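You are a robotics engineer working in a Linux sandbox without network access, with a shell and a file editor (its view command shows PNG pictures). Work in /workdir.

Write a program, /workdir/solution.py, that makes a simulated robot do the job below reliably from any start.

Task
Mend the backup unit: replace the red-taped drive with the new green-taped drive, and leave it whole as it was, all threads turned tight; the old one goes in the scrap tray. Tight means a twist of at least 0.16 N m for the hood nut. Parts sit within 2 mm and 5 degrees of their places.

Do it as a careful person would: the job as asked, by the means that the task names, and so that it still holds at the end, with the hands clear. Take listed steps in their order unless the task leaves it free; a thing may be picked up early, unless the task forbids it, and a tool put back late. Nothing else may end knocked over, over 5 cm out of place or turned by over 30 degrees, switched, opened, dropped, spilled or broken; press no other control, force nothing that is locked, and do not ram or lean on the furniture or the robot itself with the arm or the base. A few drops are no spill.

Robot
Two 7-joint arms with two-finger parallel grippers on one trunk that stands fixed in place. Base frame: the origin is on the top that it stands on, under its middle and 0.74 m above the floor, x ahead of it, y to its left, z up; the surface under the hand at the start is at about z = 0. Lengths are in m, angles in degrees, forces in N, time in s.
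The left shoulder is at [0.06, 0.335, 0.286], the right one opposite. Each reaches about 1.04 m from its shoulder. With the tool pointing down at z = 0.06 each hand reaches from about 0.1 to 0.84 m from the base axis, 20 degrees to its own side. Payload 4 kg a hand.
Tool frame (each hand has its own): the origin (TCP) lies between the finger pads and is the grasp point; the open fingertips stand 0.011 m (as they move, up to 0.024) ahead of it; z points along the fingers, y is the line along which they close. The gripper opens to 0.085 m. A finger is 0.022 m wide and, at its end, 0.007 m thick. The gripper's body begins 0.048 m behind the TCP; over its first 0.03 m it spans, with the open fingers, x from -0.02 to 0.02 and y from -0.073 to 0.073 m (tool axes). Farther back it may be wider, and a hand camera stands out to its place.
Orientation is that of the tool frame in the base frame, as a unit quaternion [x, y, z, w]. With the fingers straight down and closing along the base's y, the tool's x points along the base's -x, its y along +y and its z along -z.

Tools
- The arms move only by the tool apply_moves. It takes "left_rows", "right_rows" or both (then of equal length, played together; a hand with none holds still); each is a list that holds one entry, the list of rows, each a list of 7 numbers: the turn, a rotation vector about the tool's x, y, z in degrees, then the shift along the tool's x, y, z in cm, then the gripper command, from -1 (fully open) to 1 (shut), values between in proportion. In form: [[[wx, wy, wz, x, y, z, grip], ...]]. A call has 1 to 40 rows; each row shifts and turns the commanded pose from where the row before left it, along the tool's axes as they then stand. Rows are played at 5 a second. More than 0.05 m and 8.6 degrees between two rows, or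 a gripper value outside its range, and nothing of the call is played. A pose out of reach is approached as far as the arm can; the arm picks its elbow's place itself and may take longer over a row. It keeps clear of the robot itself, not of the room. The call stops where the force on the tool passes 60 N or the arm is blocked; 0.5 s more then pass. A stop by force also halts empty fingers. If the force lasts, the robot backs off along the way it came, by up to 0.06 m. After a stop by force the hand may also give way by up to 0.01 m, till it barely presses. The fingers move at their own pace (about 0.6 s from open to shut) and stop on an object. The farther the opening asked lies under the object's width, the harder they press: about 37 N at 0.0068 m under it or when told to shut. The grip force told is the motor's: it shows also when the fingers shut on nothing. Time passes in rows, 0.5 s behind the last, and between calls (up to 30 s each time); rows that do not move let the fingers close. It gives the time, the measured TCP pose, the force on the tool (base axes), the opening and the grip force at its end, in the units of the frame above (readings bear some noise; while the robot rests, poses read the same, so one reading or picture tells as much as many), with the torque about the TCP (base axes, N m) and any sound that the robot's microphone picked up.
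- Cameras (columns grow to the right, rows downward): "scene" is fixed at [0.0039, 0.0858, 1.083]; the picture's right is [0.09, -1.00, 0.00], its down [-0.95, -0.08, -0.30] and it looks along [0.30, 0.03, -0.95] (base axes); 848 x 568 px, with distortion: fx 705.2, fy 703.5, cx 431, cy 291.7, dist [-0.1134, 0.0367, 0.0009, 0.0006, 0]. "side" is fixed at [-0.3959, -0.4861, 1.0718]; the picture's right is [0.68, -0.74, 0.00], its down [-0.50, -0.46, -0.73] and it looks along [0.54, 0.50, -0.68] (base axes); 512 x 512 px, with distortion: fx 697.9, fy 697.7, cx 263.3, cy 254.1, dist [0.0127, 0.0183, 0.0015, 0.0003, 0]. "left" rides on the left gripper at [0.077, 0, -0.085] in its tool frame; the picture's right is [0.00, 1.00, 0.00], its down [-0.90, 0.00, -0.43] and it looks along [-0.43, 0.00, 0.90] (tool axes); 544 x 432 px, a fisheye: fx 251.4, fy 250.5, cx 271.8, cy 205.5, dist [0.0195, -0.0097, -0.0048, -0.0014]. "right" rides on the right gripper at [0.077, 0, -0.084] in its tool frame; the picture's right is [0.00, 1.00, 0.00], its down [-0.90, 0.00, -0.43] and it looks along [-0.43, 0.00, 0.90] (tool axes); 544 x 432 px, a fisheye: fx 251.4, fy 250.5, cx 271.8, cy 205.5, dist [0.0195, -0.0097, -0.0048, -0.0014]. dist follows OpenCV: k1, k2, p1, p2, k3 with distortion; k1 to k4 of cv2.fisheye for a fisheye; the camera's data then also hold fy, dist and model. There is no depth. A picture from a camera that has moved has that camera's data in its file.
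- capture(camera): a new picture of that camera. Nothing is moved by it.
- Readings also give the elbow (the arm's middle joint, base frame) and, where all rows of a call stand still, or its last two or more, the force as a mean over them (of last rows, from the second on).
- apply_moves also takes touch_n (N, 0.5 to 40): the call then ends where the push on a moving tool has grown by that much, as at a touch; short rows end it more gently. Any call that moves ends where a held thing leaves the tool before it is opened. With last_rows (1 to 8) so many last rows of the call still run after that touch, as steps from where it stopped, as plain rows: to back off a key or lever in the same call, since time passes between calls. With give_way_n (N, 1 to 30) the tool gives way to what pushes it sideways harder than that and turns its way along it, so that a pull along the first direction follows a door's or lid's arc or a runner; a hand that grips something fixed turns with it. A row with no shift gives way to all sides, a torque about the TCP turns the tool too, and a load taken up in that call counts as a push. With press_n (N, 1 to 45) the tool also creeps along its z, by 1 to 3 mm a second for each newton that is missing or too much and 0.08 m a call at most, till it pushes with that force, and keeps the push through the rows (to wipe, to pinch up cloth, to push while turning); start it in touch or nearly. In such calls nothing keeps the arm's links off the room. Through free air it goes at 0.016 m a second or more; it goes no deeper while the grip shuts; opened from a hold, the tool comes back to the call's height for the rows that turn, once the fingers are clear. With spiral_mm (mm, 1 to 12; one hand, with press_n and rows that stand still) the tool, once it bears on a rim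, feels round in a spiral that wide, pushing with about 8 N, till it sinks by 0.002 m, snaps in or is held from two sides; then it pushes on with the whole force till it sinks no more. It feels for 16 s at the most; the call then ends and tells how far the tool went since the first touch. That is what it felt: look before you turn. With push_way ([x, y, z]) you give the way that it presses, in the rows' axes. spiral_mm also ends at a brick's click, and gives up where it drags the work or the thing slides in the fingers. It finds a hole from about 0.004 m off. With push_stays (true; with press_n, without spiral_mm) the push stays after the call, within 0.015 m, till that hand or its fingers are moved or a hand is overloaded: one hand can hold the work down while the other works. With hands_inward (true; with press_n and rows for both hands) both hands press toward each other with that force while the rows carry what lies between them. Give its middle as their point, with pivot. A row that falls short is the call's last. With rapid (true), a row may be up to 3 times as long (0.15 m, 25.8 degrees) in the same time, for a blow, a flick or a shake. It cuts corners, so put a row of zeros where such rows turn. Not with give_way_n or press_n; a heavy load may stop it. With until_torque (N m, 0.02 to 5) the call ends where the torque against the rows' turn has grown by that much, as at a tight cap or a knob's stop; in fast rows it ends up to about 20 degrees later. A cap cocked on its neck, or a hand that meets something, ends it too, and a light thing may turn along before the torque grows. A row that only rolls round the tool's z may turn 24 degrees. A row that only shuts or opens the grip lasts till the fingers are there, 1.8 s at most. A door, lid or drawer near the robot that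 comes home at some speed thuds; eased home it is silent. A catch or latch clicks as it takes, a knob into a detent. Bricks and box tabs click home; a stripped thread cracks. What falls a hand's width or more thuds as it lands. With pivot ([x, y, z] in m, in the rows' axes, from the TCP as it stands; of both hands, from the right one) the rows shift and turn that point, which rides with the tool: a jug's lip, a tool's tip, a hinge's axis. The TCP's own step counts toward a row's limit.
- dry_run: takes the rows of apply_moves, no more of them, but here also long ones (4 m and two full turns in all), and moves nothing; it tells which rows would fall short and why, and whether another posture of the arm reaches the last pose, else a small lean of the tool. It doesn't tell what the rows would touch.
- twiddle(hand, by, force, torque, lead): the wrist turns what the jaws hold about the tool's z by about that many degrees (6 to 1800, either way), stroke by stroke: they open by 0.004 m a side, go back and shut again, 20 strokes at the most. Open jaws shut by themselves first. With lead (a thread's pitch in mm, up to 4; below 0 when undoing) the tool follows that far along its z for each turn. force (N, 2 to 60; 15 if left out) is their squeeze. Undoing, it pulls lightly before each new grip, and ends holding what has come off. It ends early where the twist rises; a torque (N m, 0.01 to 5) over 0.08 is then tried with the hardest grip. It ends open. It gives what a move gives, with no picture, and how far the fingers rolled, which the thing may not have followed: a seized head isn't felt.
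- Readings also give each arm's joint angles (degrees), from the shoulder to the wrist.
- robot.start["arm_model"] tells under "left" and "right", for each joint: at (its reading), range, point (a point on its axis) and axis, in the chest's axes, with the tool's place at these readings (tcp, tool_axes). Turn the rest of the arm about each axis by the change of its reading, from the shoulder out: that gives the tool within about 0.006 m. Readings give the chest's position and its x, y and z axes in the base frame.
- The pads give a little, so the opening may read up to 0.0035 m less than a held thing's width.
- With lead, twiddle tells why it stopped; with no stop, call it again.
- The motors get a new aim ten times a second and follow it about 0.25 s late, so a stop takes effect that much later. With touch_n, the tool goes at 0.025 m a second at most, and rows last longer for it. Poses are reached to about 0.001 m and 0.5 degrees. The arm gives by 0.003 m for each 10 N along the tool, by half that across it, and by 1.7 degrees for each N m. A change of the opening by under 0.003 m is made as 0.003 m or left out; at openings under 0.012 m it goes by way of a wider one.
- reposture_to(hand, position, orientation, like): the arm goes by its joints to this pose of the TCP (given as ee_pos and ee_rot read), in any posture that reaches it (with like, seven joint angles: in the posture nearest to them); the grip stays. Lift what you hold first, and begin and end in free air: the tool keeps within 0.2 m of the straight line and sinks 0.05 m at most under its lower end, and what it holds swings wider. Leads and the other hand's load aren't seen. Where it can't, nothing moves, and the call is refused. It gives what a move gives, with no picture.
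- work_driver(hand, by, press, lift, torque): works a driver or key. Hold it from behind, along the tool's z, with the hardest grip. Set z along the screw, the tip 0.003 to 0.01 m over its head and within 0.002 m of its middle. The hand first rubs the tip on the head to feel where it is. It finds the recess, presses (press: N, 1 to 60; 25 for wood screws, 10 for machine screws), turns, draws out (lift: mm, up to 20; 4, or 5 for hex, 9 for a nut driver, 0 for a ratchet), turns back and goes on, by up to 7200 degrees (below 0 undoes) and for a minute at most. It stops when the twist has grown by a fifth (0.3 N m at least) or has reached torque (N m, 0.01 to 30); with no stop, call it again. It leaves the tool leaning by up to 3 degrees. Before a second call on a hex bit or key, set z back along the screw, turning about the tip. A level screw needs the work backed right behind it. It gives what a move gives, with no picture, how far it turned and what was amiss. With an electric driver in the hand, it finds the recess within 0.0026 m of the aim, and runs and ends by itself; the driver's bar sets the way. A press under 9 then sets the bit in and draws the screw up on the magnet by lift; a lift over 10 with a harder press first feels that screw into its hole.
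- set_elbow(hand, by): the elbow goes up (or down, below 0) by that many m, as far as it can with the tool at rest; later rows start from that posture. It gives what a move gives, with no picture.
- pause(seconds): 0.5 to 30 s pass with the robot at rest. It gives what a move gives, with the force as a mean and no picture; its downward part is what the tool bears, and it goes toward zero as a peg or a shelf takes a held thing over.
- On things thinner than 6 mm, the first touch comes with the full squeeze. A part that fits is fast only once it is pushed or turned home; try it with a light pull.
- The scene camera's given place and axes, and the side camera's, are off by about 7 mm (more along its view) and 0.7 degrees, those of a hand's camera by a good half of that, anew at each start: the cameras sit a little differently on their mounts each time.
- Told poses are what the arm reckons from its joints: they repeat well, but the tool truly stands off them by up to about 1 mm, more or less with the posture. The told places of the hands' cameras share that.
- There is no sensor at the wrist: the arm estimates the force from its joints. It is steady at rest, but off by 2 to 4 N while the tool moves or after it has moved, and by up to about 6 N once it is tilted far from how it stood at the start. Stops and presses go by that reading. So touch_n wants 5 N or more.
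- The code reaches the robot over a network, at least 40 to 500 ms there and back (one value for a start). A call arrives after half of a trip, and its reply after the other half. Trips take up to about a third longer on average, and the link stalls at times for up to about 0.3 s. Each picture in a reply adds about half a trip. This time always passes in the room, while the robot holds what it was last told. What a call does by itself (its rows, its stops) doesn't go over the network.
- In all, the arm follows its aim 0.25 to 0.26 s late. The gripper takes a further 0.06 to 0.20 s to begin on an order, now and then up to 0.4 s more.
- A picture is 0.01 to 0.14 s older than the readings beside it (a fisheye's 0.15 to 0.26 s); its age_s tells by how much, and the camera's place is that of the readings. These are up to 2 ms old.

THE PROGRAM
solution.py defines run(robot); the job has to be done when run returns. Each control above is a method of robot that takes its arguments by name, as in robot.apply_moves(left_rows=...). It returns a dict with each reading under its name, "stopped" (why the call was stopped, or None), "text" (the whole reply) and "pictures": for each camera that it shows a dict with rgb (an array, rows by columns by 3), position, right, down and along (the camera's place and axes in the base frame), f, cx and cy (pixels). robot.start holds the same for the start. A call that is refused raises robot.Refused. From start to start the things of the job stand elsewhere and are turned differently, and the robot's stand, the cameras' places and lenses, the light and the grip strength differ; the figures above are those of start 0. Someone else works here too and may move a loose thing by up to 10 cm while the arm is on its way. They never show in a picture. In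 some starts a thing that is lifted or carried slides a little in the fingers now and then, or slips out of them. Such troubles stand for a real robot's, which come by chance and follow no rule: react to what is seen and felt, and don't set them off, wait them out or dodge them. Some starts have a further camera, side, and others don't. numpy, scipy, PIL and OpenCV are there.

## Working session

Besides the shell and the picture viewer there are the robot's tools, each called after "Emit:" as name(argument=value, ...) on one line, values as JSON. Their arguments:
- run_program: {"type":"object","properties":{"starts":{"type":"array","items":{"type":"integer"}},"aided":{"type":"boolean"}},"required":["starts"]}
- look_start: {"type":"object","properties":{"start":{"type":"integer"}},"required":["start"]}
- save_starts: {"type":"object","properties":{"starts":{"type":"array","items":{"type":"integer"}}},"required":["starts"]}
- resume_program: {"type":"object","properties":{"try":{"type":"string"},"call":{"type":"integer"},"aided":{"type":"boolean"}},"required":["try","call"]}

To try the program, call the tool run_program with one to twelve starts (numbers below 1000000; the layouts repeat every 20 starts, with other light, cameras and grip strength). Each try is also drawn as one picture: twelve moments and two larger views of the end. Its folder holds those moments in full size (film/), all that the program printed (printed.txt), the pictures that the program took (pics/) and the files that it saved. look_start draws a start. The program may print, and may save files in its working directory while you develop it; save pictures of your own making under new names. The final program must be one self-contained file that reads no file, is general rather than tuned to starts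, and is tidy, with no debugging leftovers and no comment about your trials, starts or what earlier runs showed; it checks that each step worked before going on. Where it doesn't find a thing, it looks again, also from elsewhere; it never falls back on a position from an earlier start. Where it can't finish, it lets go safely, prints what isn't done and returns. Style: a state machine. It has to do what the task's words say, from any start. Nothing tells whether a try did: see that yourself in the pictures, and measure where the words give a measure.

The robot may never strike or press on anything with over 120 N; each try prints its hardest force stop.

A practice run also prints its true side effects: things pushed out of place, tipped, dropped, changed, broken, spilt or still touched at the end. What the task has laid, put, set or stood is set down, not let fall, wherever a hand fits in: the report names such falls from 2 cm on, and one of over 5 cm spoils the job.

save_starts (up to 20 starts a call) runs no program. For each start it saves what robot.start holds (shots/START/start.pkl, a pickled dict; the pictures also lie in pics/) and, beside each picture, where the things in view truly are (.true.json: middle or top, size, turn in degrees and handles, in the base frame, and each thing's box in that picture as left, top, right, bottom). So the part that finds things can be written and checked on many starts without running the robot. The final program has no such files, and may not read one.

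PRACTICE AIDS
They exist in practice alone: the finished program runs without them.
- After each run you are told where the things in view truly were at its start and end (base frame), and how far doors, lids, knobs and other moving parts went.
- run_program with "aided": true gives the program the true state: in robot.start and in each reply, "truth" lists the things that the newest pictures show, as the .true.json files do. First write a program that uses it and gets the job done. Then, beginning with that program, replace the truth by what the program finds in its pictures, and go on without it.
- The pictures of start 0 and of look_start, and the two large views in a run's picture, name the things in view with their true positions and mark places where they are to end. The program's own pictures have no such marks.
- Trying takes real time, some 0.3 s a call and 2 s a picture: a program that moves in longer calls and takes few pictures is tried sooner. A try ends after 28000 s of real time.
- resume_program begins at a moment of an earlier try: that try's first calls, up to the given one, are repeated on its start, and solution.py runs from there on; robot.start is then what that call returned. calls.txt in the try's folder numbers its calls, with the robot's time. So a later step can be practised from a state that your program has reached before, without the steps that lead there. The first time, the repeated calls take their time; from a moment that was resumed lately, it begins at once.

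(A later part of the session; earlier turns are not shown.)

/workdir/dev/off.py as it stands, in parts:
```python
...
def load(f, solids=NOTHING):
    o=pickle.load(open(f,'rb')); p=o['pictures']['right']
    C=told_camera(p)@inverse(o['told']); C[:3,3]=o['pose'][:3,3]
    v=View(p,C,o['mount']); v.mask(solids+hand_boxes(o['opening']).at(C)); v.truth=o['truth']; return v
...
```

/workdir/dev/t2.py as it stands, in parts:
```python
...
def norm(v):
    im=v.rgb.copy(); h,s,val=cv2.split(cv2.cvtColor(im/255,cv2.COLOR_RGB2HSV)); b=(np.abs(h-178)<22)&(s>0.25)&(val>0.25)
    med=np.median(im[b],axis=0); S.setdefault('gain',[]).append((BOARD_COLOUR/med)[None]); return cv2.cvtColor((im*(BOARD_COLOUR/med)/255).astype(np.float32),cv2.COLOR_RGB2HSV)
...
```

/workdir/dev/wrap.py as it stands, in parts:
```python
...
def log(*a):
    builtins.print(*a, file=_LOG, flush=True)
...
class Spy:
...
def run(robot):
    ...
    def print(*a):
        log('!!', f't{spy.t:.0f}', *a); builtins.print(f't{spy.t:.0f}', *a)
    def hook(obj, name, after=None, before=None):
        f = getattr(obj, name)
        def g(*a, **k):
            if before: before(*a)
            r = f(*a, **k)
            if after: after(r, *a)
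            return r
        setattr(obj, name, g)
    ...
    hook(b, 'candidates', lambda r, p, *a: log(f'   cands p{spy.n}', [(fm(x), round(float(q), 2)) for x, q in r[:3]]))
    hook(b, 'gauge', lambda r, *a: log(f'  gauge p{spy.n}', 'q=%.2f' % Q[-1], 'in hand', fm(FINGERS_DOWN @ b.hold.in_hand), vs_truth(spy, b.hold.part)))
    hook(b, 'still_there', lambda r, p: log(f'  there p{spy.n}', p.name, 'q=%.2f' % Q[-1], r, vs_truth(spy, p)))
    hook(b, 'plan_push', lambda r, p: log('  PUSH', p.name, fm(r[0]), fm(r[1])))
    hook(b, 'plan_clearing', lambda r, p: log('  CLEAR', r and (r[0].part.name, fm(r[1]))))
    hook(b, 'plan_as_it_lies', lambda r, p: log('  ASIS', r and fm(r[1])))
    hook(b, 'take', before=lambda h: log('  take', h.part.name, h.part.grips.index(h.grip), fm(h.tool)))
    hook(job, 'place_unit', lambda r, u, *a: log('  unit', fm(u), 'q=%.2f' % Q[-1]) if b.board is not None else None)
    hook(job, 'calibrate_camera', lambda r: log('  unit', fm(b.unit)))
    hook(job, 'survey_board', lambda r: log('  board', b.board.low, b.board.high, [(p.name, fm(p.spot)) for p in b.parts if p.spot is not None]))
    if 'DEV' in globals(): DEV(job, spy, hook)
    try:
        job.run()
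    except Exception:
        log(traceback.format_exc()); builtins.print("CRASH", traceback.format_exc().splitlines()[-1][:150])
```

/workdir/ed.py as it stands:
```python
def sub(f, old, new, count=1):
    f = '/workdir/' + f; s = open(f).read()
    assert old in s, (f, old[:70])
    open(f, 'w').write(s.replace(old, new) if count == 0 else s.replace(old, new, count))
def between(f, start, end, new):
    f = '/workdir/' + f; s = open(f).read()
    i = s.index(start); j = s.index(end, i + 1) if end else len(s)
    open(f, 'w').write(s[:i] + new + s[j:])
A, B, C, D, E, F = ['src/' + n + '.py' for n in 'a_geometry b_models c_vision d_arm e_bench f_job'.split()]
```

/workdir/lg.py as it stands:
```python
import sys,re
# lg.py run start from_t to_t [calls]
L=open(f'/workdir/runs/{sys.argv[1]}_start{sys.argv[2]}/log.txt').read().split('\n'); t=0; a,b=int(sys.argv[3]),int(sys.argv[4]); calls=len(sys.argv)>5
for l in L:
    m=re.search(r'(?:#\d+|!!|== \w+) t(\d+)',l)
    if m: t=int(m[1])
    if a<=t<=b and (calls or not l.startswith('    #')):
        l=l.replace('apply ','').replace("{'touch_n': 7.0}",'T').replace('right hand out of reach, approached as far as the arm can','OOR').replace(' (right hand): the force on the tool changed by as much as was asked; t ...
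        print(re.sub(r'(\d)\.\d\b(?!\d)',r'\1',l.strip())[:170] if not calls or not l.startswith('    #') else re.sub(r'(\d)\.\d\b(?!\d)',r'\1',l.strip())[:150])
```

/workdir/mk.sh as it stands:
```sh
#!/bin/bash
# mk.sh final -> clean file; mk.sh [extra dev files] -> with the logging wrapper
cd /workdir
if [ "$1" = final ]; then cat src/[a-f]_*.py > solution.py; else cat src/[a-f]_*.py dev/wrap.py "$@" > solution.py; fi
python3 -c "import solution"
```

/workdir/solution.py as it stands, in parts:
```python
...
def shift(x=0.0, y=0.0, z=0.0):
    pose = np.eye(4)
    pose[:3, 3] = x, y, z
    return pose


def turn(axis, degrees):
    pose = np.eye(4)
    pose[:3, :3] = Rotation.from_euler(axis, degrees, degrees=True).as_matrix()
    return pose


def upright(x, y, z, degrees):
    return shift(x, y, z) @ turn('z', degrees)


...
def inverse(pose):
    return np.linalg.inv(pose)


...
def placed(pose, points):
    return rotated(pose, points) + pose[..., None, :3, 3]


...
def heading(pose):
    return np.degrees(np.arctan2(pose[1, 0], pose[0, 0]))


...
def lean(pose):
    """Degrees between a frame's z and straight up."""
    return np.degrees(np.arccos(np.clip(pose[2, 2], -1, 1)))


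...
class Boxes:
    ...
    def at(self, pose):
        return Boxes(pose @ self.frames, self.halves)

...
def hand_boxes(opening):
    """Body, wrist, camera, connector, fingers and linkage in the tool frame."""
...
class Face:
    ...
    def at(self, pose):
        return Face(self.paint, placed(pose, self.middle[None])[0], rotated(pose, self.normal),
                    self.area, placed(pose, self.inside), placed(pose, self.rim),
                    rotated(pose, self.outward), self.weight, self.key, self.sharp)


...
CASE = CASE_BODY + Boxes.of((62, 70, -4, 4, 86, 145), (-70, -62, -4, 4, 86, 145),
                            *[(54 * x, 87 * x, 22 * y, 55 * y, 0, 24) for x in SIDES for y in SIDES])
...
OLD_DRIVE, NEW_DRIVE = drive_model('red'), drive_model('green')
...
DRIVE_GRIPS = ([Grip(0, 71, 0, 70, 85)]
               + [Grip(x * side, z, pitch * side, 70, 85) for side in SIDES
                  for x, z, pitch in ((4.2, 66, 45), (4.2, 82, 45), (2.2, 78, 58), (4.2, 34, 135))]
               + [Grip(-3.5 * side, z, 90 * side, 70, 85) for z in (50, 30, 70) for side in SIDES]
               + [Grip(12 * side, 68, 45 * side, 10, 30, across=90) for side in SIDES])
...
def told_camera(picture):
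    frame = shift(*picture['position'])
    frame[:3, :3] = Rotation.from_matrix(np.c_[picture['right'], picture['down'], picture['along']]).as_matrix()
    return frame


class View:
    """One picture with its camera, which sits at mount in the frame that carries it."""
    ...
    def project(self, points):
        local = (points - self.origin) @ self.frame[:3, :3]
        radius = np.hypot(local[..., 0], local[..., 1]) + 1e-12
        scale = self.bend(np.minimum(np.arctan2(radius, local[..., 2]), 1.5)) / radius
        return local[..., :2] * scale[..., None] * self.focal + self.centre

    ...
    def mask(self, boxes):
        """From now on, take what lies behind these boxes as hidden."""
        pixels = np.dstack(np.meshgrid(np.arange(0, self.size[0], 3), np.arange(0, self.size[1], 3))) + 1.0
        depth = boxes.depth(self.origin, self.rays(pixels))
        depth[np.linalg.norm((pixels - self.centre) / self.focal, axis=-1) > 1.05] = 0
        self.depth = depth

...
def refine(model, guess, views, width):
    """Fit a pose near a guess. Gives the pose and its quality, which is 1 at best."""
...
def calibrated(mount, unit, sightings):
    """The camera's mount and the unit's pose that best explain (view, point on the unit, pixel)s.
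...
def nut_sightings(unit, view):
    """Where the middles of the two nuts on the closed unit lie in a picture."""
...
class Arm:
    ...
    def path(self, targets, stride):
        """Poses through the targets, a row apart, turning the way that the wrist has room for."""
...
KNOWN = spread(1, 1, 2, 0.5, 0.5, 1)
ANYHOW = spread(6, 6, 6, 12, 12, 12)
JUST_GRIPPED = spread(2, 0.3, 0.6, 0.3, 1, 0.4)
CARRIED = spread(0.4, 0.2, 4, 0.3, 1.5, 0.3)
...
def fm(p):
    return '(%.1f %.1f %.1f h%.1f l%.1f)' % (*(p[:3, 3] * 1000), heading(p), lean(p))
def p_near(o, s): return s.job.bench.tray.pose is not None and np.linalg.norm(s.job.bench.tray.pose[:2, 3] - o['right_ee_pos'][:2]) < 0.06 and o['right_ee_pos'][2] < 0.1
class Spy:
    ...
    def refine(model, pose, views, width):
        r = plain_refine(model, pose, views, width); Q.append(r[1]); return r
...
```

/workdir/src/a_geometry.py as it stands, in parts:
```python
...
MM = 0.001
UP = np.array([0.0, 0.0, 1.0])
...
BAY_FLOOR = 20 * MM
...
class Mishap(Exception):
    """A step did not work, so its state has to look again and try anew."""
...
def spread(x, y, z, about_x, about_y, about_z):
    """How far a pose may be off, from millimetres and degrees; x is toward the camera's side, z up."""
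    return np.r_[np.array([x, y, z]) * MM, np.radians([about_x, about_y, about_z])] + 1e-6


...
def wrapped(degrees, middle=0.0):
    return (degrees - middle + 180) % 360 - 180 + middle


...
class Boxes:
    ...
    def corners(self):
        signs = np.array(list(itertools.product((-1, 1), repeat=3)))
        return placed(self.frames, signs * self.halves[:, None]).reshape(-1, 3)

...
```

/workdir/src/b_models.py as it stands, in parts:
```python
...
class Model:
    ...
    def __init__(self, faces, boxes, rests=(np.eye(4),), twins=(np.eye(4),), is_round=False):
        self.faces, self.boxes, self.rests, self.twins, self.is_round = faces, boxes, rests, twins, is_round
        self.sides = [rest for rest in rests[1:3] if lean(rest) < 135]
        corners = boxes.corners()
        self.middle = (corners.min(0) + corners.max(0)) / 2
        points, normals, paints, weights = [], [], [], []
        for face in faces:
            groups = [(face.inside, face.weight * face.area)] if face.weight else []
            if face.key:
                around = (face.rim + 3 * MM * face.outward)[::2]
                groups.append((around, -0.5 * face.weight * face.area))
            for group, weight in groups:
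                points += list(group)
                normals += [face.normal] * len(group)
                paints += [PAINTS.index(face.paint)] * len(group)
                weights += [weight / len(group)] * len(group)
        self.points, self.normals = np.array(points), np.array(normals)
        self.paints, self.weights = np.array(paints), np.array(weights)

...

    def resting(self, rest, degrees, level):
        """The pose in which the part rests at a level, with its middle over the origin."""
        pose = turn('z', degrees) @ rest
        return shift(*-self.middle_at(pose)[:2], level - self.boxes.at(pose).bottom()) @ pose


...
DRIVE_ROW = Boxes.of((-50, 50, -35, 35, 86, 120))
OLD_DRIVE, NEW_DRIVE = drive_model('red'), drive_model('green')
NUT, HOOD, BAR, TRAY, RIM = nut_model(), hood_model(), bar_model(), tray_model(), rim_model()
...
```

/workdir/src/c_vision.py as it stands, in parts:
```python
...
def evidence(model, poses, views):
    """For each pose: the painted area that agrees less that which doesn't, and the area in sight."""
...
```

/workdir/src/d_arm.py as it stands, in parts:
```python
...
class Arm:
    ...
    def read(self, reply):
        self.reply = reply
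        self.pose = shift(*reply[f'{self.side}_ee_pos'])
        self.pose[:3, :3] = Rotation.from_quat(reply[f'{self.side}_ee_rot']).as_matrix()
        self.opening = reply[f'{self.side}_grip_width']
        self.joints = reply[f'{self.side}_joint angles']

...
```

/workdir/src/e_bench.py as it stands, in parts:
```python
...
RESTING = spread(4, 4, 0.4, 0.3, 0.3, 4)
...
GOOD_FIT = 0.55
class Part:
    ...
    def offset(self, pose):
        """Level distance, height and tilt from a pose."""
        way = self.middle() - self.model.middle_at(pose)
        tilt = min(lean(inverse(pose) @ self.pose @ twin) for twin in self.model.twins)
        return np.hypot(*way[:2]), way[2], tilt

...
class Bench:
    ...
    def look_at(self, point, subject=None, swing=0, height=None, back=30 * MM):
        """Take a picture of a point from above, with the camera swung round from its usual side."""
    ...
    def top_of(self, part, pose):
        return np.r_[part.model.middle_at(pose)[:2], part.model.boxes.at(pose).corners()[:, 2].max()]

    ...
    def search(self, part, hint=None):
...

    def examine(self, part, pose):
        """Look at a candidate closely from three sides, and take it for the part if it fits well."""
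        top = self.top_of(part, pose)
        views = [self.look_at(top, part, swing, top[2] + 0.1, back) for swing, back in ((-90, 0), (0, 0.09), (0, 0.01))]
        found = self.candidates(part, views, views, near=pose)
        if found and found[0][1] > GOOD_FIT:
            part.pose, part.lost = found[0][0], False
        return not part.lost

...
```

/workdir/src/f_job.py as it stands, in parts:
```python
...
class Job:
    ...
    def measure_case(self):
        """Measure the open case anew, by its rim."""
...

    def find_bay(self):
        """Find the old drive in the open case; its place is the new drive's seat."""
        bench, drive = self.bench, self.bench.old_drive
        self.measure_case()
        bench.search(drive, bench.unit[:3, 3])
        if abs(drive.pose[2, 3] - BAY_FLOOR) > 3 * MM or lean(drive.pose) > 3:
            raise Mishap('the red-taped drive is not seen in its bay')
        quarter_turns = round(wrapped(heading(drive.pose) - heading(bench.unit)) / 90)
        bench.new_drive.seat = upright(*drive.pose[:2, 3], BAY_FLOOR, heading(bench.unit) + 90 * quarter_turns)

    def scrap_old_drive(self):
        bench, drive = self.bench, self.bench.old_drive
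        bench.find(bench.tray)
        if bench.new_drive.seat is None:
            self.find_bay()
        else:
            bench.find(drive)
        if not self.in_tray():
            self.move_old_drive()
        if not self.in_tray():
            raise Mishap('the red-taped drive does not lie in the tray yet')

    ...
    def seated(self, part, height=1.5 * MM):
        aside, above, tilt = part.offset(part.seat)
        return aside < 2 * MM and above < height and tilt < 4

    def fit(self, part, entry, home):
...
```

View /workdir/a.png

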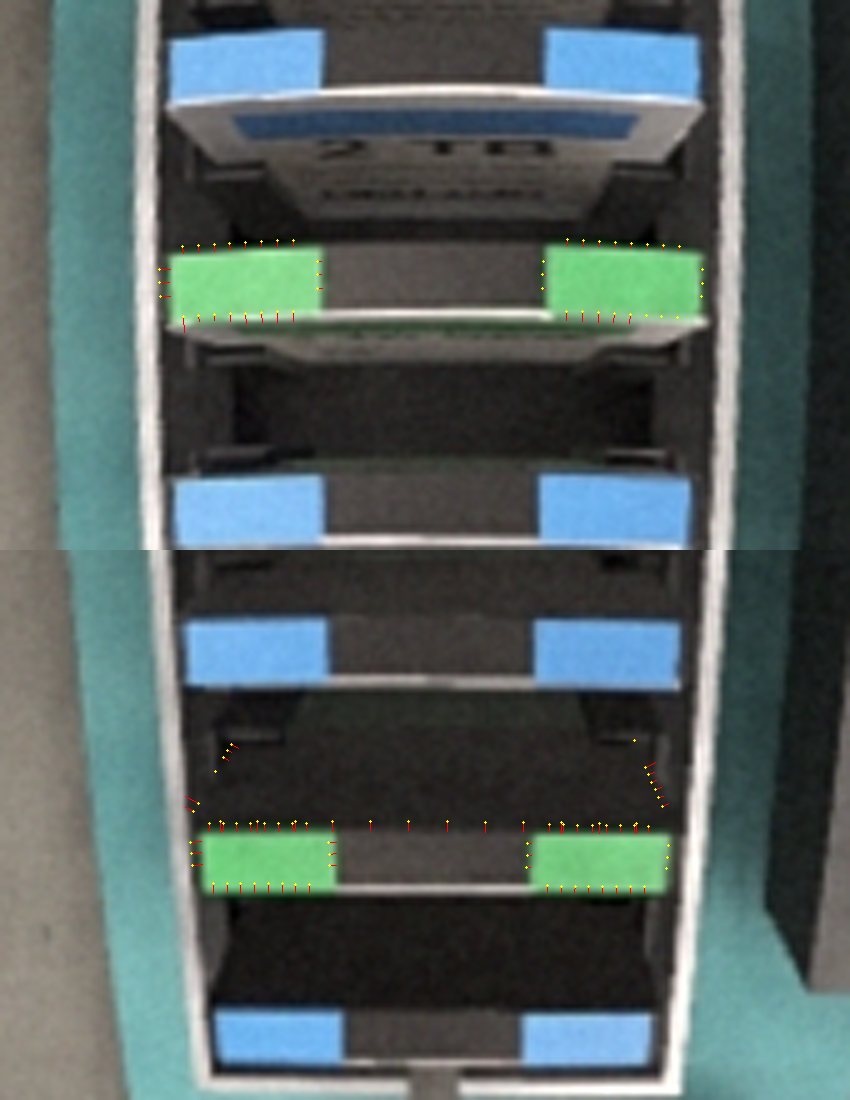

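```bash
cd /workdir && cat > dev/t32.py <<'EOF'
import json,glob,sys,cv2,numpy as np
d=sys.argv[1]; L=[l.split() for l in open(f'/workdir/runs/{d}/calls.txt')]
caps=[(int(l[0]),float(l[1])) for l in L if l[3]=='capture']
fs=sorted(f for f in glob.glob(f'/workdir/runs/{d}/pics/*.json') if not f.split('/')[-1].startswith('000'))
print(len(caps),len(fs))
for (c,t),f in zip(caps,fs):
    if float(sys.argv[2])<t<float(sys.argv[3]): print(c,t,f.split('/')[-1][:3],np.round(np.array(json.load(open(f))['position'])*1000).astype(int).tolist(),end='; ')
EOF
python3 dev/t32.py 035_start157 820 1130
```

```text
167 167
226 820.1 255 [289, 164, 311]; 233 829.1 262 [290, 164, 254]; 236 839.2 266 [289, 163, 191]; 240 845.1 270 [291, 67, 280]; 242 848.1 272 [291, 157, 281]; 245 852.7 275 [292, 67, 280]; 247 855.6 277 [290, 157, 281]; 249 858.7 279 [291, 67, 280]; 251 861.6 281 [291, 156, 280]; 255 865.0 285 [289, 162, 237]; 260 872.1 290 [290, 162, 192]; 263 876.5 293 [290, 165, 312]; 270 886.2 301 [290, 166, 232]; 273 893.4 304 [291, 165, 190]; 277 899.1 308 [292, 67, 281]; 279 902.0 310 [292, 157, 280]; 282 906.9 313 [291, 66, 280]; 284 909.8 315 [290, 156, 280]; 286 912.9 317 [291, 67, 280]; 288 915.8 319 [290, 157, 280]; 292 919.2 323 [290, 162, 237]; 296 925.2 327 [290, 162, 192]; 299 929.6 331 [290, 166, 311]; 303 935.5 335 [290, 166, 252]; 306 945.6 338 [289, 163, 191]; 310 951.6 342 [291, 68, 280]; 312 954.5 344 [291, 157, 281]; 315 959.1 347 [291, 67, 281]; 317 962.1 349 [290, 158, 281]; 319 965.1 351 [292, 67, 280]; 321 968.1 353 [291, 157, 280]; 325 971.5 357 [290, 161, 238]; 332 980.7 365 [290, 162, 193]; 335 985.1 368 [289, 164, 312]; 340 991.9 373 [289, 166, 255]; 343 997.5 376 [288, 165, 228]; 345 1000.5 378 [289, 165, 312]; 350 1007.6 383 [289, 164, 254]; 353 1017.0 386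 [288, 163, 192]; 357 1022.8 390 [290, 68, 280]; 359 1025.7 392 [291, 158, 281]; 362 1030.4 396 [290, 67, 280]; 364 1033.3 398 [292, 158, 280]; 366 1036.3 400 [291, 66, 280]; 368 1039.3 402 [291, 157, 281]; 372 1042.7 406 [289, 162, 237]; 377 1049.9 411 [289, 162, 192]; 380 1054.3 414 [289, 165, 312]; 385 1062.0 419 [289, 165, 231]; 388 1069.5 422 [291, 162, 192]; 392 1075.4 426 [290, 68, 280]; 394 1078.4 428 [291, 158, 280]; 397 1083.0 431 [291, 68, 281]; 399 1085.9 434 [291, 158, 280]; 406 1099.0 441 [290, 68, 279]; 408 1101.9 443 [290, 158, 280]; 410 1106.8 445 [337, 100, 284]; 412 1111.5 447 [291, 147, 285]; 414 1114.9 449 [301, 263, 216]; 416 1117.9 451 [301, 352, 204]; 420 1121.7 455 [300, 357, 162]; 
```

```bash
cd /workdir && cat > dev/t33.py <<'EOF'
import sys,pickle,json,glob; sys.path.insert(0,'/workdir')
from solution import *
from PIL import Image
def loader(run,start):
    p=pickle.load(open('/workdir/runs/036_start%d/p060.pkl'%start,'rb'))
    def view(n):
        f='/workdir/runs/%s_start%d/pics/%03d_right'%(run,start,n); pic=json.load(open(f+'.json')); pic['rgb']=np.array(Image.open(f+'.png').convert('RGB'))
        c=told_camera(pic)@inverse(p['told']); v=View(pic,c,p['mount']); v.hand=hand_boxes(.085).at(c); return v
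    return view
if __name__=='__main__':
  view=loader('035',157); unit=upright(.2895,.0997,0,90); seat=upright(.2895,.0847,.02,90); ims=[]
  for a,b in ((270,272),(308,310),(342,344),(390,392),(426,428),(441,443)):
    vs=[view(a),view(b)]
    for v in vs: v.mask(CASE.at(unit)+v.hand)
    p,q=refine(NEW_DRIVE,seat,vs,KNOWN); print(a,'top',np.round((placed(p,np.array([[0,0,.1]]))[0]-seat[:3,3])*1000,1),'lean %.1f q %.2f'%(lean(p),q))
    m=vs[0].project(placed(seat,np.array([[0,0,.09]])))[0].astype(int)
    ims.append(cv2.resize(vs[0].picture['rgb'][m[1]-45:m[1]+45,m[0]-70:m[0]+70],None,fx=3,fy=3,interpolation=cv2.INTER_CUBIC))
  cv2.imwrite('/workdir/a.png',np.vstack([np.hstack(ims[:3]),np.hstack(ims[3:])])[...,::-1])
EOF
python3 dev/t33.py; python3 lg.py 036 157 859 917 c | grep -E "gauge|find" | cut -c1-170;  grep -E "gauge" runs/034_start147/log.txt | sed -n 17,24p | cut -c1-170
```

```text
270 top [  0.5   1.8 101. ] lean 0.2 q 0.70
308 top [  0.4   1.6 100.6] lean 0.2 q 0.74
342 top [  0.4   1.7 101. ] lean 0.2 q 0.74
390 top [  0.5   1.5 100.4] lean 0.2 q 0.69
426 top [  0.4   2.1 101.1] lean 0.3 q 0.71
441 top [ 0.4  2.2 99.3] lean 0.3 q 0.75
find p73 red q=0.83 (324 -144 16 h76 l89) err=(-0 1 0) true yaw 73 tilt 90
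find p75 green q=0.84 (324 -49 7 h90 l0) err=(-0 0 -0) true yaw -90 tilt 0
gauge p77 q=0.80 in hand (2 -0 -87 h-0 l1) (324 -48 7 h90 l1) err=(-0 0 -0) true yaw -90 tilt 0
gauge p78 q=0.80 in hand (1 0 -86 h-0 l0) (289 83 139 h90 l0) err=(-0 0 -0) true yaw -90 tilt 1
gauge p79 q=0.65 in hand (1 0 -86 h0 l1) (289 85 21 h90 l0) err=(-0 0 0) true yaw -90 tilt 0
find p81 green q=0.76 (290 86 20 h90 l0) err=(-0 0 -0) true yaw -90 tilt 0
find p83 green q=0.68 (289 86 19 h90 l1) err=(-0 0 -0) true yaw -90 tilt 0
  gauge p92 q=0.69 in hand (-0.1 -0.2 -74.5 h0.2 l0.1) (413.1 5.4 7.9 h90.2 l0.3)
  gauge p93 q=0.76 in hand (-0.4 -0.2 -74.2 h0.3 l0.4) (289.5 -0.3 166.2 h90.4 l0.2)
  gauge p94 q=0.82 in hand (-0.4 -0.1 -73.9 h0.4 l0.6) (289.7 0.2 86.6 h90.6 l0.3)
  gauge p100 q=0.90 in hand (-0.0 -0.4 -26.5 h0.0 l0.4) (237.2 148.0 7.8 h90.4 l0.2)
  gauge p101 q=0.95 in hand (-0.1 -0.4 -26.5 h-0.0 l0.8) (289.8 65.6 165.0 h90.4 l0.7)
  gauge p102 q=0.95 in hand (-0.2 -0.4 -26.6 h0.0 l1.5) (289.9 65.4 137.8 h90.3 l0.8)
  gauge p110 q=0.95 in hand (-0.1 -0.3 -26.6 h0.0 l0.2) (430.9 -106.8 8.3 h90.6 l0.4)
  gauge p111 q=0.95 in hand (-0.2 -0.3 -26.7 h0.0 l0.3) (289.9 -67.0 164.3 h90.6 l0.4)
```

View /workdir/a.png

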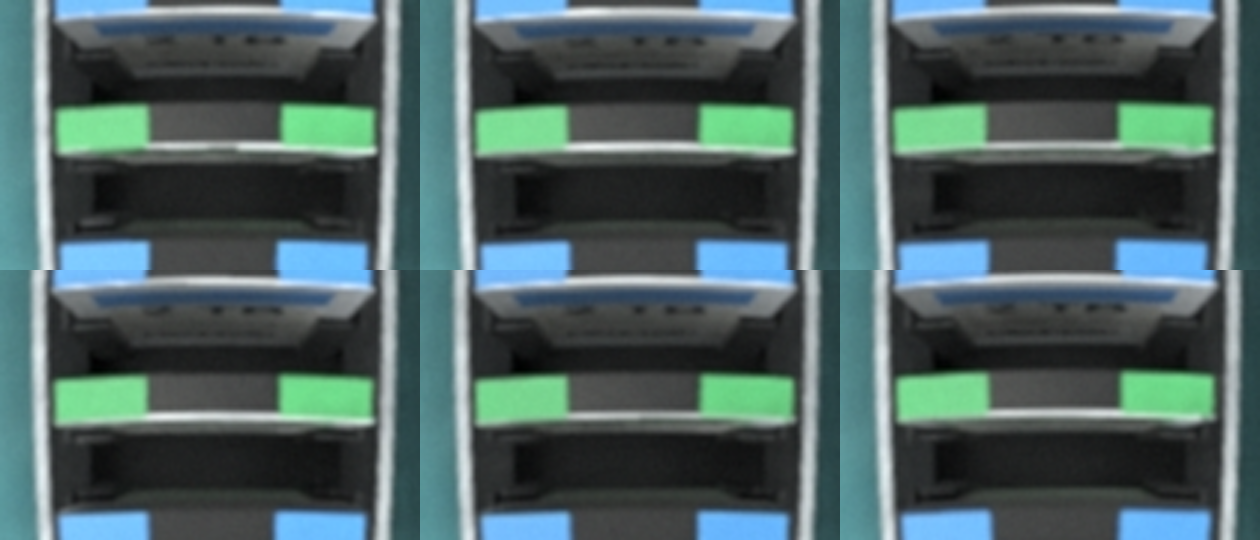

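```bash
cd /workdir && python3 dev/t32.py 035_start157 700 770; echo; cat > dev/t34.py <<'EOF'
import sys; sys.path.insert(0,'/workdir/dev')
from t33 import *
view=loader('035',157); unit=upright(.2895,.0997,0,90); seat=upright(.2895,.0847,.02,90)
top=lambda p:np.round((placed(p,np.array([[0,0,.1]]))[0]-seat[:3,3])*1000,1)
for ns in eval(sys.argv[1]):
    vs=[view(n) for n in ns]
    for v in vs: v.mask(CASE.at(unit)+v.hand)
    p,q=refine(OLD_DRIVE,seat,vs,RESTING); print(ns,'red top',top(p),'lean %.1f q %.2f'%(lean(p),q))
for ns in ((270,272),(441,443),(445,447)):
    vs=[view(n) for n in ns]
    for v in vs: v.mask(CASE.at(unit)+DRIVE_ROW.at(unit)+v.hand)
    p,q=refine(RIM,unit,vs,spread(1.5,1.5,.5,0,0,1)); print(ns,'rim',np.round(p[:3,3]*1000,1),q)
EOF
```

```text
167 167
162 703.6 188 [302, 263, 272]; 164 706.8 191 [302, 353, 204]; 166 712.0 193 [325, -202, 205]; 168 714.9 195 [325, -111, 205]; 170 719.9 197 [337, 101, 284]; 172 724.6 199 [290, 148, 284]; 174 727.8 201 [290, 147, 385]; 176 735.8 203 [367, 83, 292]; 178 740.5 205 [290, 70, 292]; 180 743.4 207 [291, 150, 293]; 183 755.4 211 [290, 158, 237]; 190 764.2 218 [289, 160, 192]; 193 768.6 221 [289, 160, 314]; 
```

```bash
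cd /workdir && python3 dev/t34.py "((203,205,207),(203,),(205,207),(197,199),(211,))"; python3 - <<'EOF'
import sys; sys.path.insert(0,'/workdir/dev')
from t31 import *
unit=upright(.2895,.0997,0,90); seat=upright(.2895,.0847,.02,90)
top=lambda p:np.round((placed(p,np.array([[0,0,.1]]))[0]-seat[:3,3])*1000,1)
for ns in ((80,81),(82,83)):
    vs=[view('036_start157',n) for n in ns]
    for v in vs: v.mask(CASE.at(unit)+v.hand)
    p,q=refine(NEW_DRIVE,seat,vs,KNOWN); print('036',ns,top(p),lean(p),q, np.round(vs[0].origin*1000))
EOF
python3 dev/t32.py 035_start152 680 800
```

```text
(203, 205, 207) red top [ 0.2  1.9 99.4] lean 0.0 q 0.65
(203,) red top [ 2.5  1.5 99.9] lean 0.1 q 0.93
(205, 207) red top [ 0.1  2.1 99.7] lean 0.0 q 0.66
(197, 199) red top [ 1.4  1.8 99.1] lean 0.1 q 0.72
(211,) red top [  0.7   2.1 100.1] lean 0.1 q 0.74
(270, 272) rim [289.6 101.7  -0.3] 0.8303030303030303
(441, 443) rim [289.7 102.1  -0.6] 0.8433734939759037
(445, 447) rim [289.9 101.8  -0.6] 0.7391304347826086
036 (80, 81) [  0.3   0.2 100.8] 0.13976567708653212 0.7540983606557377 [293.  71. 285.]
036 (82, 83) [ 0.1 -0.3 99.3] 0.2153556808177896 0.7 [293.  73. 286.]
125 125
170 688.3 195 [388, -42, 204]; 172 690.9 197 [388, 48, 204]; 174 694.1 200 [275, -154, 205]; 176 696.6 202 [275, -64, 204]; 178 701.2 204 [287, 148, 283]; 180 705.6 206 [241, 194, 284]; 182 708.4 208 [240, 195, 384]; 184 715.7 210 [318, 130, 293]; 186 720.1 212 [241, 117, 292]; 188 722.4 214 [240, 197, 292]; 191 735.2 218 [275, -155, 205]; 193 737.8 220 [275, -65, 204]; 195 742.4 222 [287, 148, 284]; 197 746.8 224 [240, 193, 285]; 199 749.6 226 [240, 194, 385]; 201 756.9 228 [317, 130, 292]; 203 761.2 230 [240, 117, 293]; 205 763.6 232 [240, 196, 292]; 208 773.4 236 [240, 209, 236]; 215 781.4 243 [241, 209, 191]; 218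 785.3 246 [241, 209, 313]; 220 792.9 248 [274, -200, 247]; 
```

```bash
cd /workdir && cat > dev/t35.py <<'EOF'
import sys,pickle,json,glob; sys.path.insert(0,'/workdir')
from solution import *
from PIL import Image
def replay(run,start,cx,cy):
    told=pickle.load(open('/workdir/runs/036_start%d/p060.pkl'%start,'rb'))['told']; S=dict(mount=told)
    def view(n,opening=.085):
        f='/workdir/runs/%s_start%d/pics/%03d_right'%(run,start,n); pic=json.load(open(f+'.json')); pic['rgb']=np.array(Image.open(f+'.png').convert('RGB'))
        c=told_camera(pic)@inverse(told); v=View(pic,c,S['mount']); v.hand=hand_boxes(opening).at(c); return v
    ns=[int(f.split('/')[-1][:3]) for f in sorted(glob.glob('/workdir/runs/%s_start%d/pics/*_right.json'%(run,start)))][2:11]
    unit=upright(cx,cy,0,90); sg=[]
    for n in ns:
        v=view(n); v.mask(v.hand); sg+=nut_sightings(unit,v)
        if sg: S['mount'],unit,miss=calibrated(told,unit,sg)
    print('calib',len(sg),round(miss,2),np.round(unit[:3,3]*1000,1)); return view,unit
fm=lambda p:'(%.1f %.1f %.1f h%.1f l%.1f)'%(*(p[:3,3]*1000),heading(p),lean(p))
if __name__=='__main__':
    view,unit=replay('035',157,.29,.1); seat=unit@shift(-.015,0,.02)
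    vs=[view(n) for n in (203,205,207)]
    for v in vs: v.mask(CASE.at(unit)+v.hand)
    red,q=refine(OLD_DRIVE,seat,vs,RESTING); print('red',fm(red),q); seat=upright(*red[:2,3],.02,90)
    ih=inverse(DRIVE_GRIPS[0].tool)
    for take,carry,sunk,chk in ((257,262,266,(270,272)),(290,293,304,(308,310)),(327,331,338,(342,344))):
        h=ih
        for n,w in ((take,JUST_GRIPPED),(carry,CARRIED),(sunk,CARRIED)):
            try: v=view(n,.07)
            except FileNotFoundError: continue
            v.mask(CASE.at(unit)+v.hand); p,q=refine(NEW_DRIVE,v.carrier@h,[v],w); h=inverse(v.carrier)@p
        vs=[view(n) for n in chk]
        for v in vs: v.mask(CASE.at(unit)+v.hand)
        p2,q=refine(NEW_DRIVE,p,vs,KNOWN); d=lambda z:np.round(np.linalg.norm((placed(p2,np.array([[0,0,z]]))-placed(seat,np.array([[0,0,z]])))[0,:2])*1000,1)
        print('in hand',fm(p),'check',fm(p2),'q%.2f'%q,'middle off',d(.05),'top off',d(.1))
    view,unit=replay('035',152,.24,.15); seat=unit@shift(-.015,0,.02)
    for ns in ((210,212,214),(228,230,232)):
        vs=[view(n) for n in ns]
        for v in vs: v.mask(CASE.at(unit)+v.hand)
        for nm,w in (('rest',RESTING),('free',ANYHOW)):
            for hd in (0,180):
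                p,q=refine(OLD_DRIVE,seat@turn('z',hd),vs,w); print(ns,nm,fm(p),'%.2f'%q)
EOF
python3 dev/t35.py
```

```text
calib 14 0.11 [290.9 100.7   0. ]
red (290.6 85.5 19.6 h90.1 l0.1) 0.6890243902439024
in hand (290.7 84.0 22.2 h90.2 l1.8) check (291.7 83.1 21.4 h90.4 l1.4) q0.70 middle off 1.4 top off 0.2
in hand (290.3 86.0 20.1 h89.7 l0.7) check (290.2 86.2 20.5 h90.0 l0.8) q0.74 middle off 0.1 top off 0.5
in hand (290.9 87.2 19.8 h90.1 l1.3) check (291.1 87.4 20.8 h90.2 l1.4) q0.75 middle off 0.8 top off 0.5
calib 13 0.11 [240.2 148.1   0. ]
(210, 212, 214) rest (240.5 132.6 20.0 h90.0 l0.2) 0.72
(210, 212, 214) rest (240.4 132.5 20.0 h-90.1 l0.1) 0.60
(210, 212, 214) free (241.7 134.8 19.9 h90.0 l1.6) 0.73
(210, 212, 214) free (242.5 137.2 20.0 h-89.9 l3.0) 0.61
(228, 230, 232) rest (240.3 132.6 19.9 h90.0 l0.1) 0.73
(228, 230, 232) rest (240.3 132.5 19.9 h-90.1 l0.1) 0.63
(228, 230, 232) free (241.6 133.0 19.9 h90.1 l0.9) 0.73
(228, 230, 232) free (241.5 132.1 19.9 h-90.0 l0.8) 0.63
```

```bash
cd /workdir && cat > dev/t36.py <<'EOF'
import sys,re,glob; sys.path.insert(0,'/workdir/dev')
from t31 import *
import multiprocessing as mp
def one(d):
    L=open(d+'/log.txt').read().split('\n'); d=d.split('/')[-1]
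    num=lambda l:[float(x) for x in re.search(r'\(([-\d.]+) ([-\d.]+) ([-\d.]+) h([-\d.]+) l([-\d.]+)\)',l).groups()]
    l=[l for l in L if 'searched' in l and 'red-taped' in l][0]; n=int(re.search(r'p(\d+)',l)[1]); red=num(l)
    u=[num(l) for l in L if l.strip().startswith('unit')][1]; unit=upright(u[0]/1e3,u[1]/1e3,0,u[3])
    vs=[view(d,k) for k in (n-2,n-1,n)]
    for v in vs: v.mask(CASE.at(unit)+v.hand)
    out=[]
    for hd in (0,180):
        p,q=refine(OLD_DRIVE,upright(red[0]/1e3+.001,red[1]/1e3-.001,.02,u[3]+hd),vs,RESTING); s,a=evidence(OLD_DRIVE,p[None],vs)
        out.append('q%.2f e%.2f (%.1f %.1f)'%(q,s[0]/a[0],p[0,3]*1e3-u[0],p[1,3]*1e3-u[1]))
    return d[-8:]+' '+' | '.join(out)
if __name__=='__main__':
    with mp.Pool(2) as P: print('\n'.join(P.map(one,sorted(glob.glob('/workdir/runs/03[46]_start*')+glob.glob('/workdir/runs/025_start*')))))
EOF
python3 dev/t36.py
```

```text
start112 q0.91 e0.84 (0.3 -15.1) | q0.84 e0.67 (0.3 -15.1)
start113 q0.95 e0.90 (0.1 -15.1) | q0.78 e0.70 (0.1 -15.1)
start114 q0.92 e0.85 (0.1 -15.3) | q0.84 e0.68 (0.1 -15.3)
start115 q0.94 e0.93 (0.2 -15.0) | q0.88 e0.77 (0.2 -15.0)
start116 q0.94 e0.89 (-0.1 -14.9) | q0.85 e0.70 (-0.1 -14.9)
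start117 q0.92 e0.90 (0.0 -14.9) | q0.85 e0.71 (0.0 -14.9)
start118 q0.94 e0.88 (0.1 -14.9) | q0.86 e0.71 (0.1 -14.9)
start119 q0.92 e0.87 (0.3 -15.1) | q0.85 e0.69 (0.3 -15.1)
start120 q0.93 e0.85 (0.0 -15.0) | q0.84 e0.69 (0.0 -15.0)
start121 q0.94 e0.88 (-0.1 -15.0) | q0.85 e0.70 (-0.1 -15.0)
start126 q0.89 e0.90 (0.0 -15.2) | q0.87 e0.73 (0.0 -15.2)
start127 q0.92 e0.93 (0.1 -15.0) | q0.87 e0.74 (0.1 -15.0)
start140 q0.76 e0.92 (0.1 -15.0) | q0.67 e0.80 (0.1 -15.1)
start141 q0.74 e0.96 (-0.2 -14.9) | q0.63 e0.82 (-0.1 -14.9)
start142 q0.73 e0.92 (0.1 -15.2) | q0.64 e0.81 (0.1 -15.2)
start143 q0.71 e0.95 (-0.1 -14.6) | q0.61 e0.83 (-0.1 -14.7)
start144 q0.74 e0.91 (0.3 -15.1) | q0.64 e0.79 (0.3 -15.1)
start145 q0.73 e0.89 (0.1 -15.0) | q0.65 e0.76 (0.2 -15.1)
start146 q0.79 e0.92 (0.3 -15.0) | q0.66 e0.80 (0.2 -15.0)
start147 q0.77 e0.93 (0.1 -15.0) | q0.68 e0.79 (0.2 -15.1)
start148 q0.83 e0.94 (-0.1 -14.8) | q0.68 e0.80 (-0.1 -14.8)
start149 q0.80 e0.96 (0.3 -14.9) | q0.69 e0.79 (0.2 -14.9)
start150 q0.81 e0.89 (0.3 -14.6) | q0.66 e0.76 (0.2 -14.7)
start151 q0.82 e0.96 (0.4 -14.7) | q0.70 e0.83 (0.3 -14.8)
start152 q0.72 e0.89 (0.1 -14.8) | q0.62 e0.77 (-0.0 -14.9)
start157 q0.76 e0.92 (0.2 -14.9) | q0.65 e0.77 (0.3 -15.0)
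```

```bash
cd /workdir && python3 - <<'EOF'
from ed import *
sub(E, '''    def examine(self, part, pose):
        """Look at a candidate closely from three sides, and take it for the part if it fits well."""
        top = self.top_of(part, pose)
        views = [self.look_at(top, part, swing, top[2] + 0.1, back) for swing, back in ((-90, 0), (0, 0.09), (0, 0.01))]
''', '''    def close_looks(self, part, pose):
        """Pictures from three sides of a part that would lie in a pose."""
        top = self.top_of(part, pose)
        return [self.look_at(top, part, swing, top[2] + 0.1, back) for swing, back in ((-90, 0), (0, 0.09), (0, 0.01))]

    def examine(self, part, pose):
        """Look at a candidate closely, and take it for the part if it fits well."""
        views = self.close_looks(part, pose)
''')
between(F, '''    def find_bay(self):''', '''    def scrap_old_drive''', '''    def find_bay(self):
        """Find where, and which way round, the old drive stands in the case; that is the new drive's seat."""
        bench, drive = self.bench, self.bench.old_drive
        self.measure_case()
        bench.search(drive, bench.unit[:3, 3])
        top, views = OLD_DRIVE.top_at(drive.pose), bench.close_looks(drive, drive.pose)
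        ways_round = [upright(*top[:2], BAY_FLOOR, heading(bench.unit) + angle) for angle in (0, 180)]
        pose, quality = max((refine(OLD_DRIVE, way, views, RESTING) for way in ways_round), key=quality_of)
        if quality < GOOD_FIT:
            raise Mishap('the red-taped drive is not seen in its bay')
        half_turns = round(wrapped(heading(pose) - heading(bench.unit)) / 180)
        drive.pose = pose
        bench.new_drive.seat = upright(*OLD_DRIVE.top_at(pose)[:2], BAY_FLOOR, heading(bench.unit) + 180 * half_turns)

''')
sub(B, '''        self.middle = (corners.min(0) + corners.max(0)) / 2
''', '''        self.middle, self.height = (corners.min(0) + corners.max(0)) / 2, corners[:, 2].max()
''')
sub(B, '''    def resting(self, rest''', '''    def top_at(self, pose):
        return placed(pose, self.height * UP[None])[0]

    def resting(self, rest''')
sub(F, '''        aside, above, tilt = part.offset(part.seat)
        return aside < 2 * MM and above < height and tilt < 4
''', '''        """Whether a part is on its seat, going by its top, which is what the camera sees of it."""
        aside = np.linalg.norm((part.model.top_at(part.pose) - part.model.top_at(part.seat))[:2])
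        _, above, tilt = part.offset(part.seat)
        return aside < 2 * MM and above < height and tilt < 4
''')
sub('dev/wrap.py', '''    hook(job, 'calibrate_camera',''', '''    hook(job, 'seated', lambda r, p, *a: log('  SEATED', p.name, r, 'top %.1f mid %.1f z %.1f tilt %.1f' % (1000 * np.linalg.norm((p.model.top_at(p.pose) - p.model.top_at(p.seat))[:2]), 1000 * p.offset(p.seat)[0], 1000 * p.offset(p.seat)[1], p.offset(p.seat)[2]), a))
    hook(job, 'find_bay', lambda r: log('  BAY', fm(inverse(b.unit) @ b.new_drive.seat), np.round(Q[-2:], 2)))
    hook(job, 'calibrate_camera',''')
EOF
awk 'length>120{print FILENAME":"FNR": "length}' src/*.py; ./mk.sh
```

```text
(no output)
```

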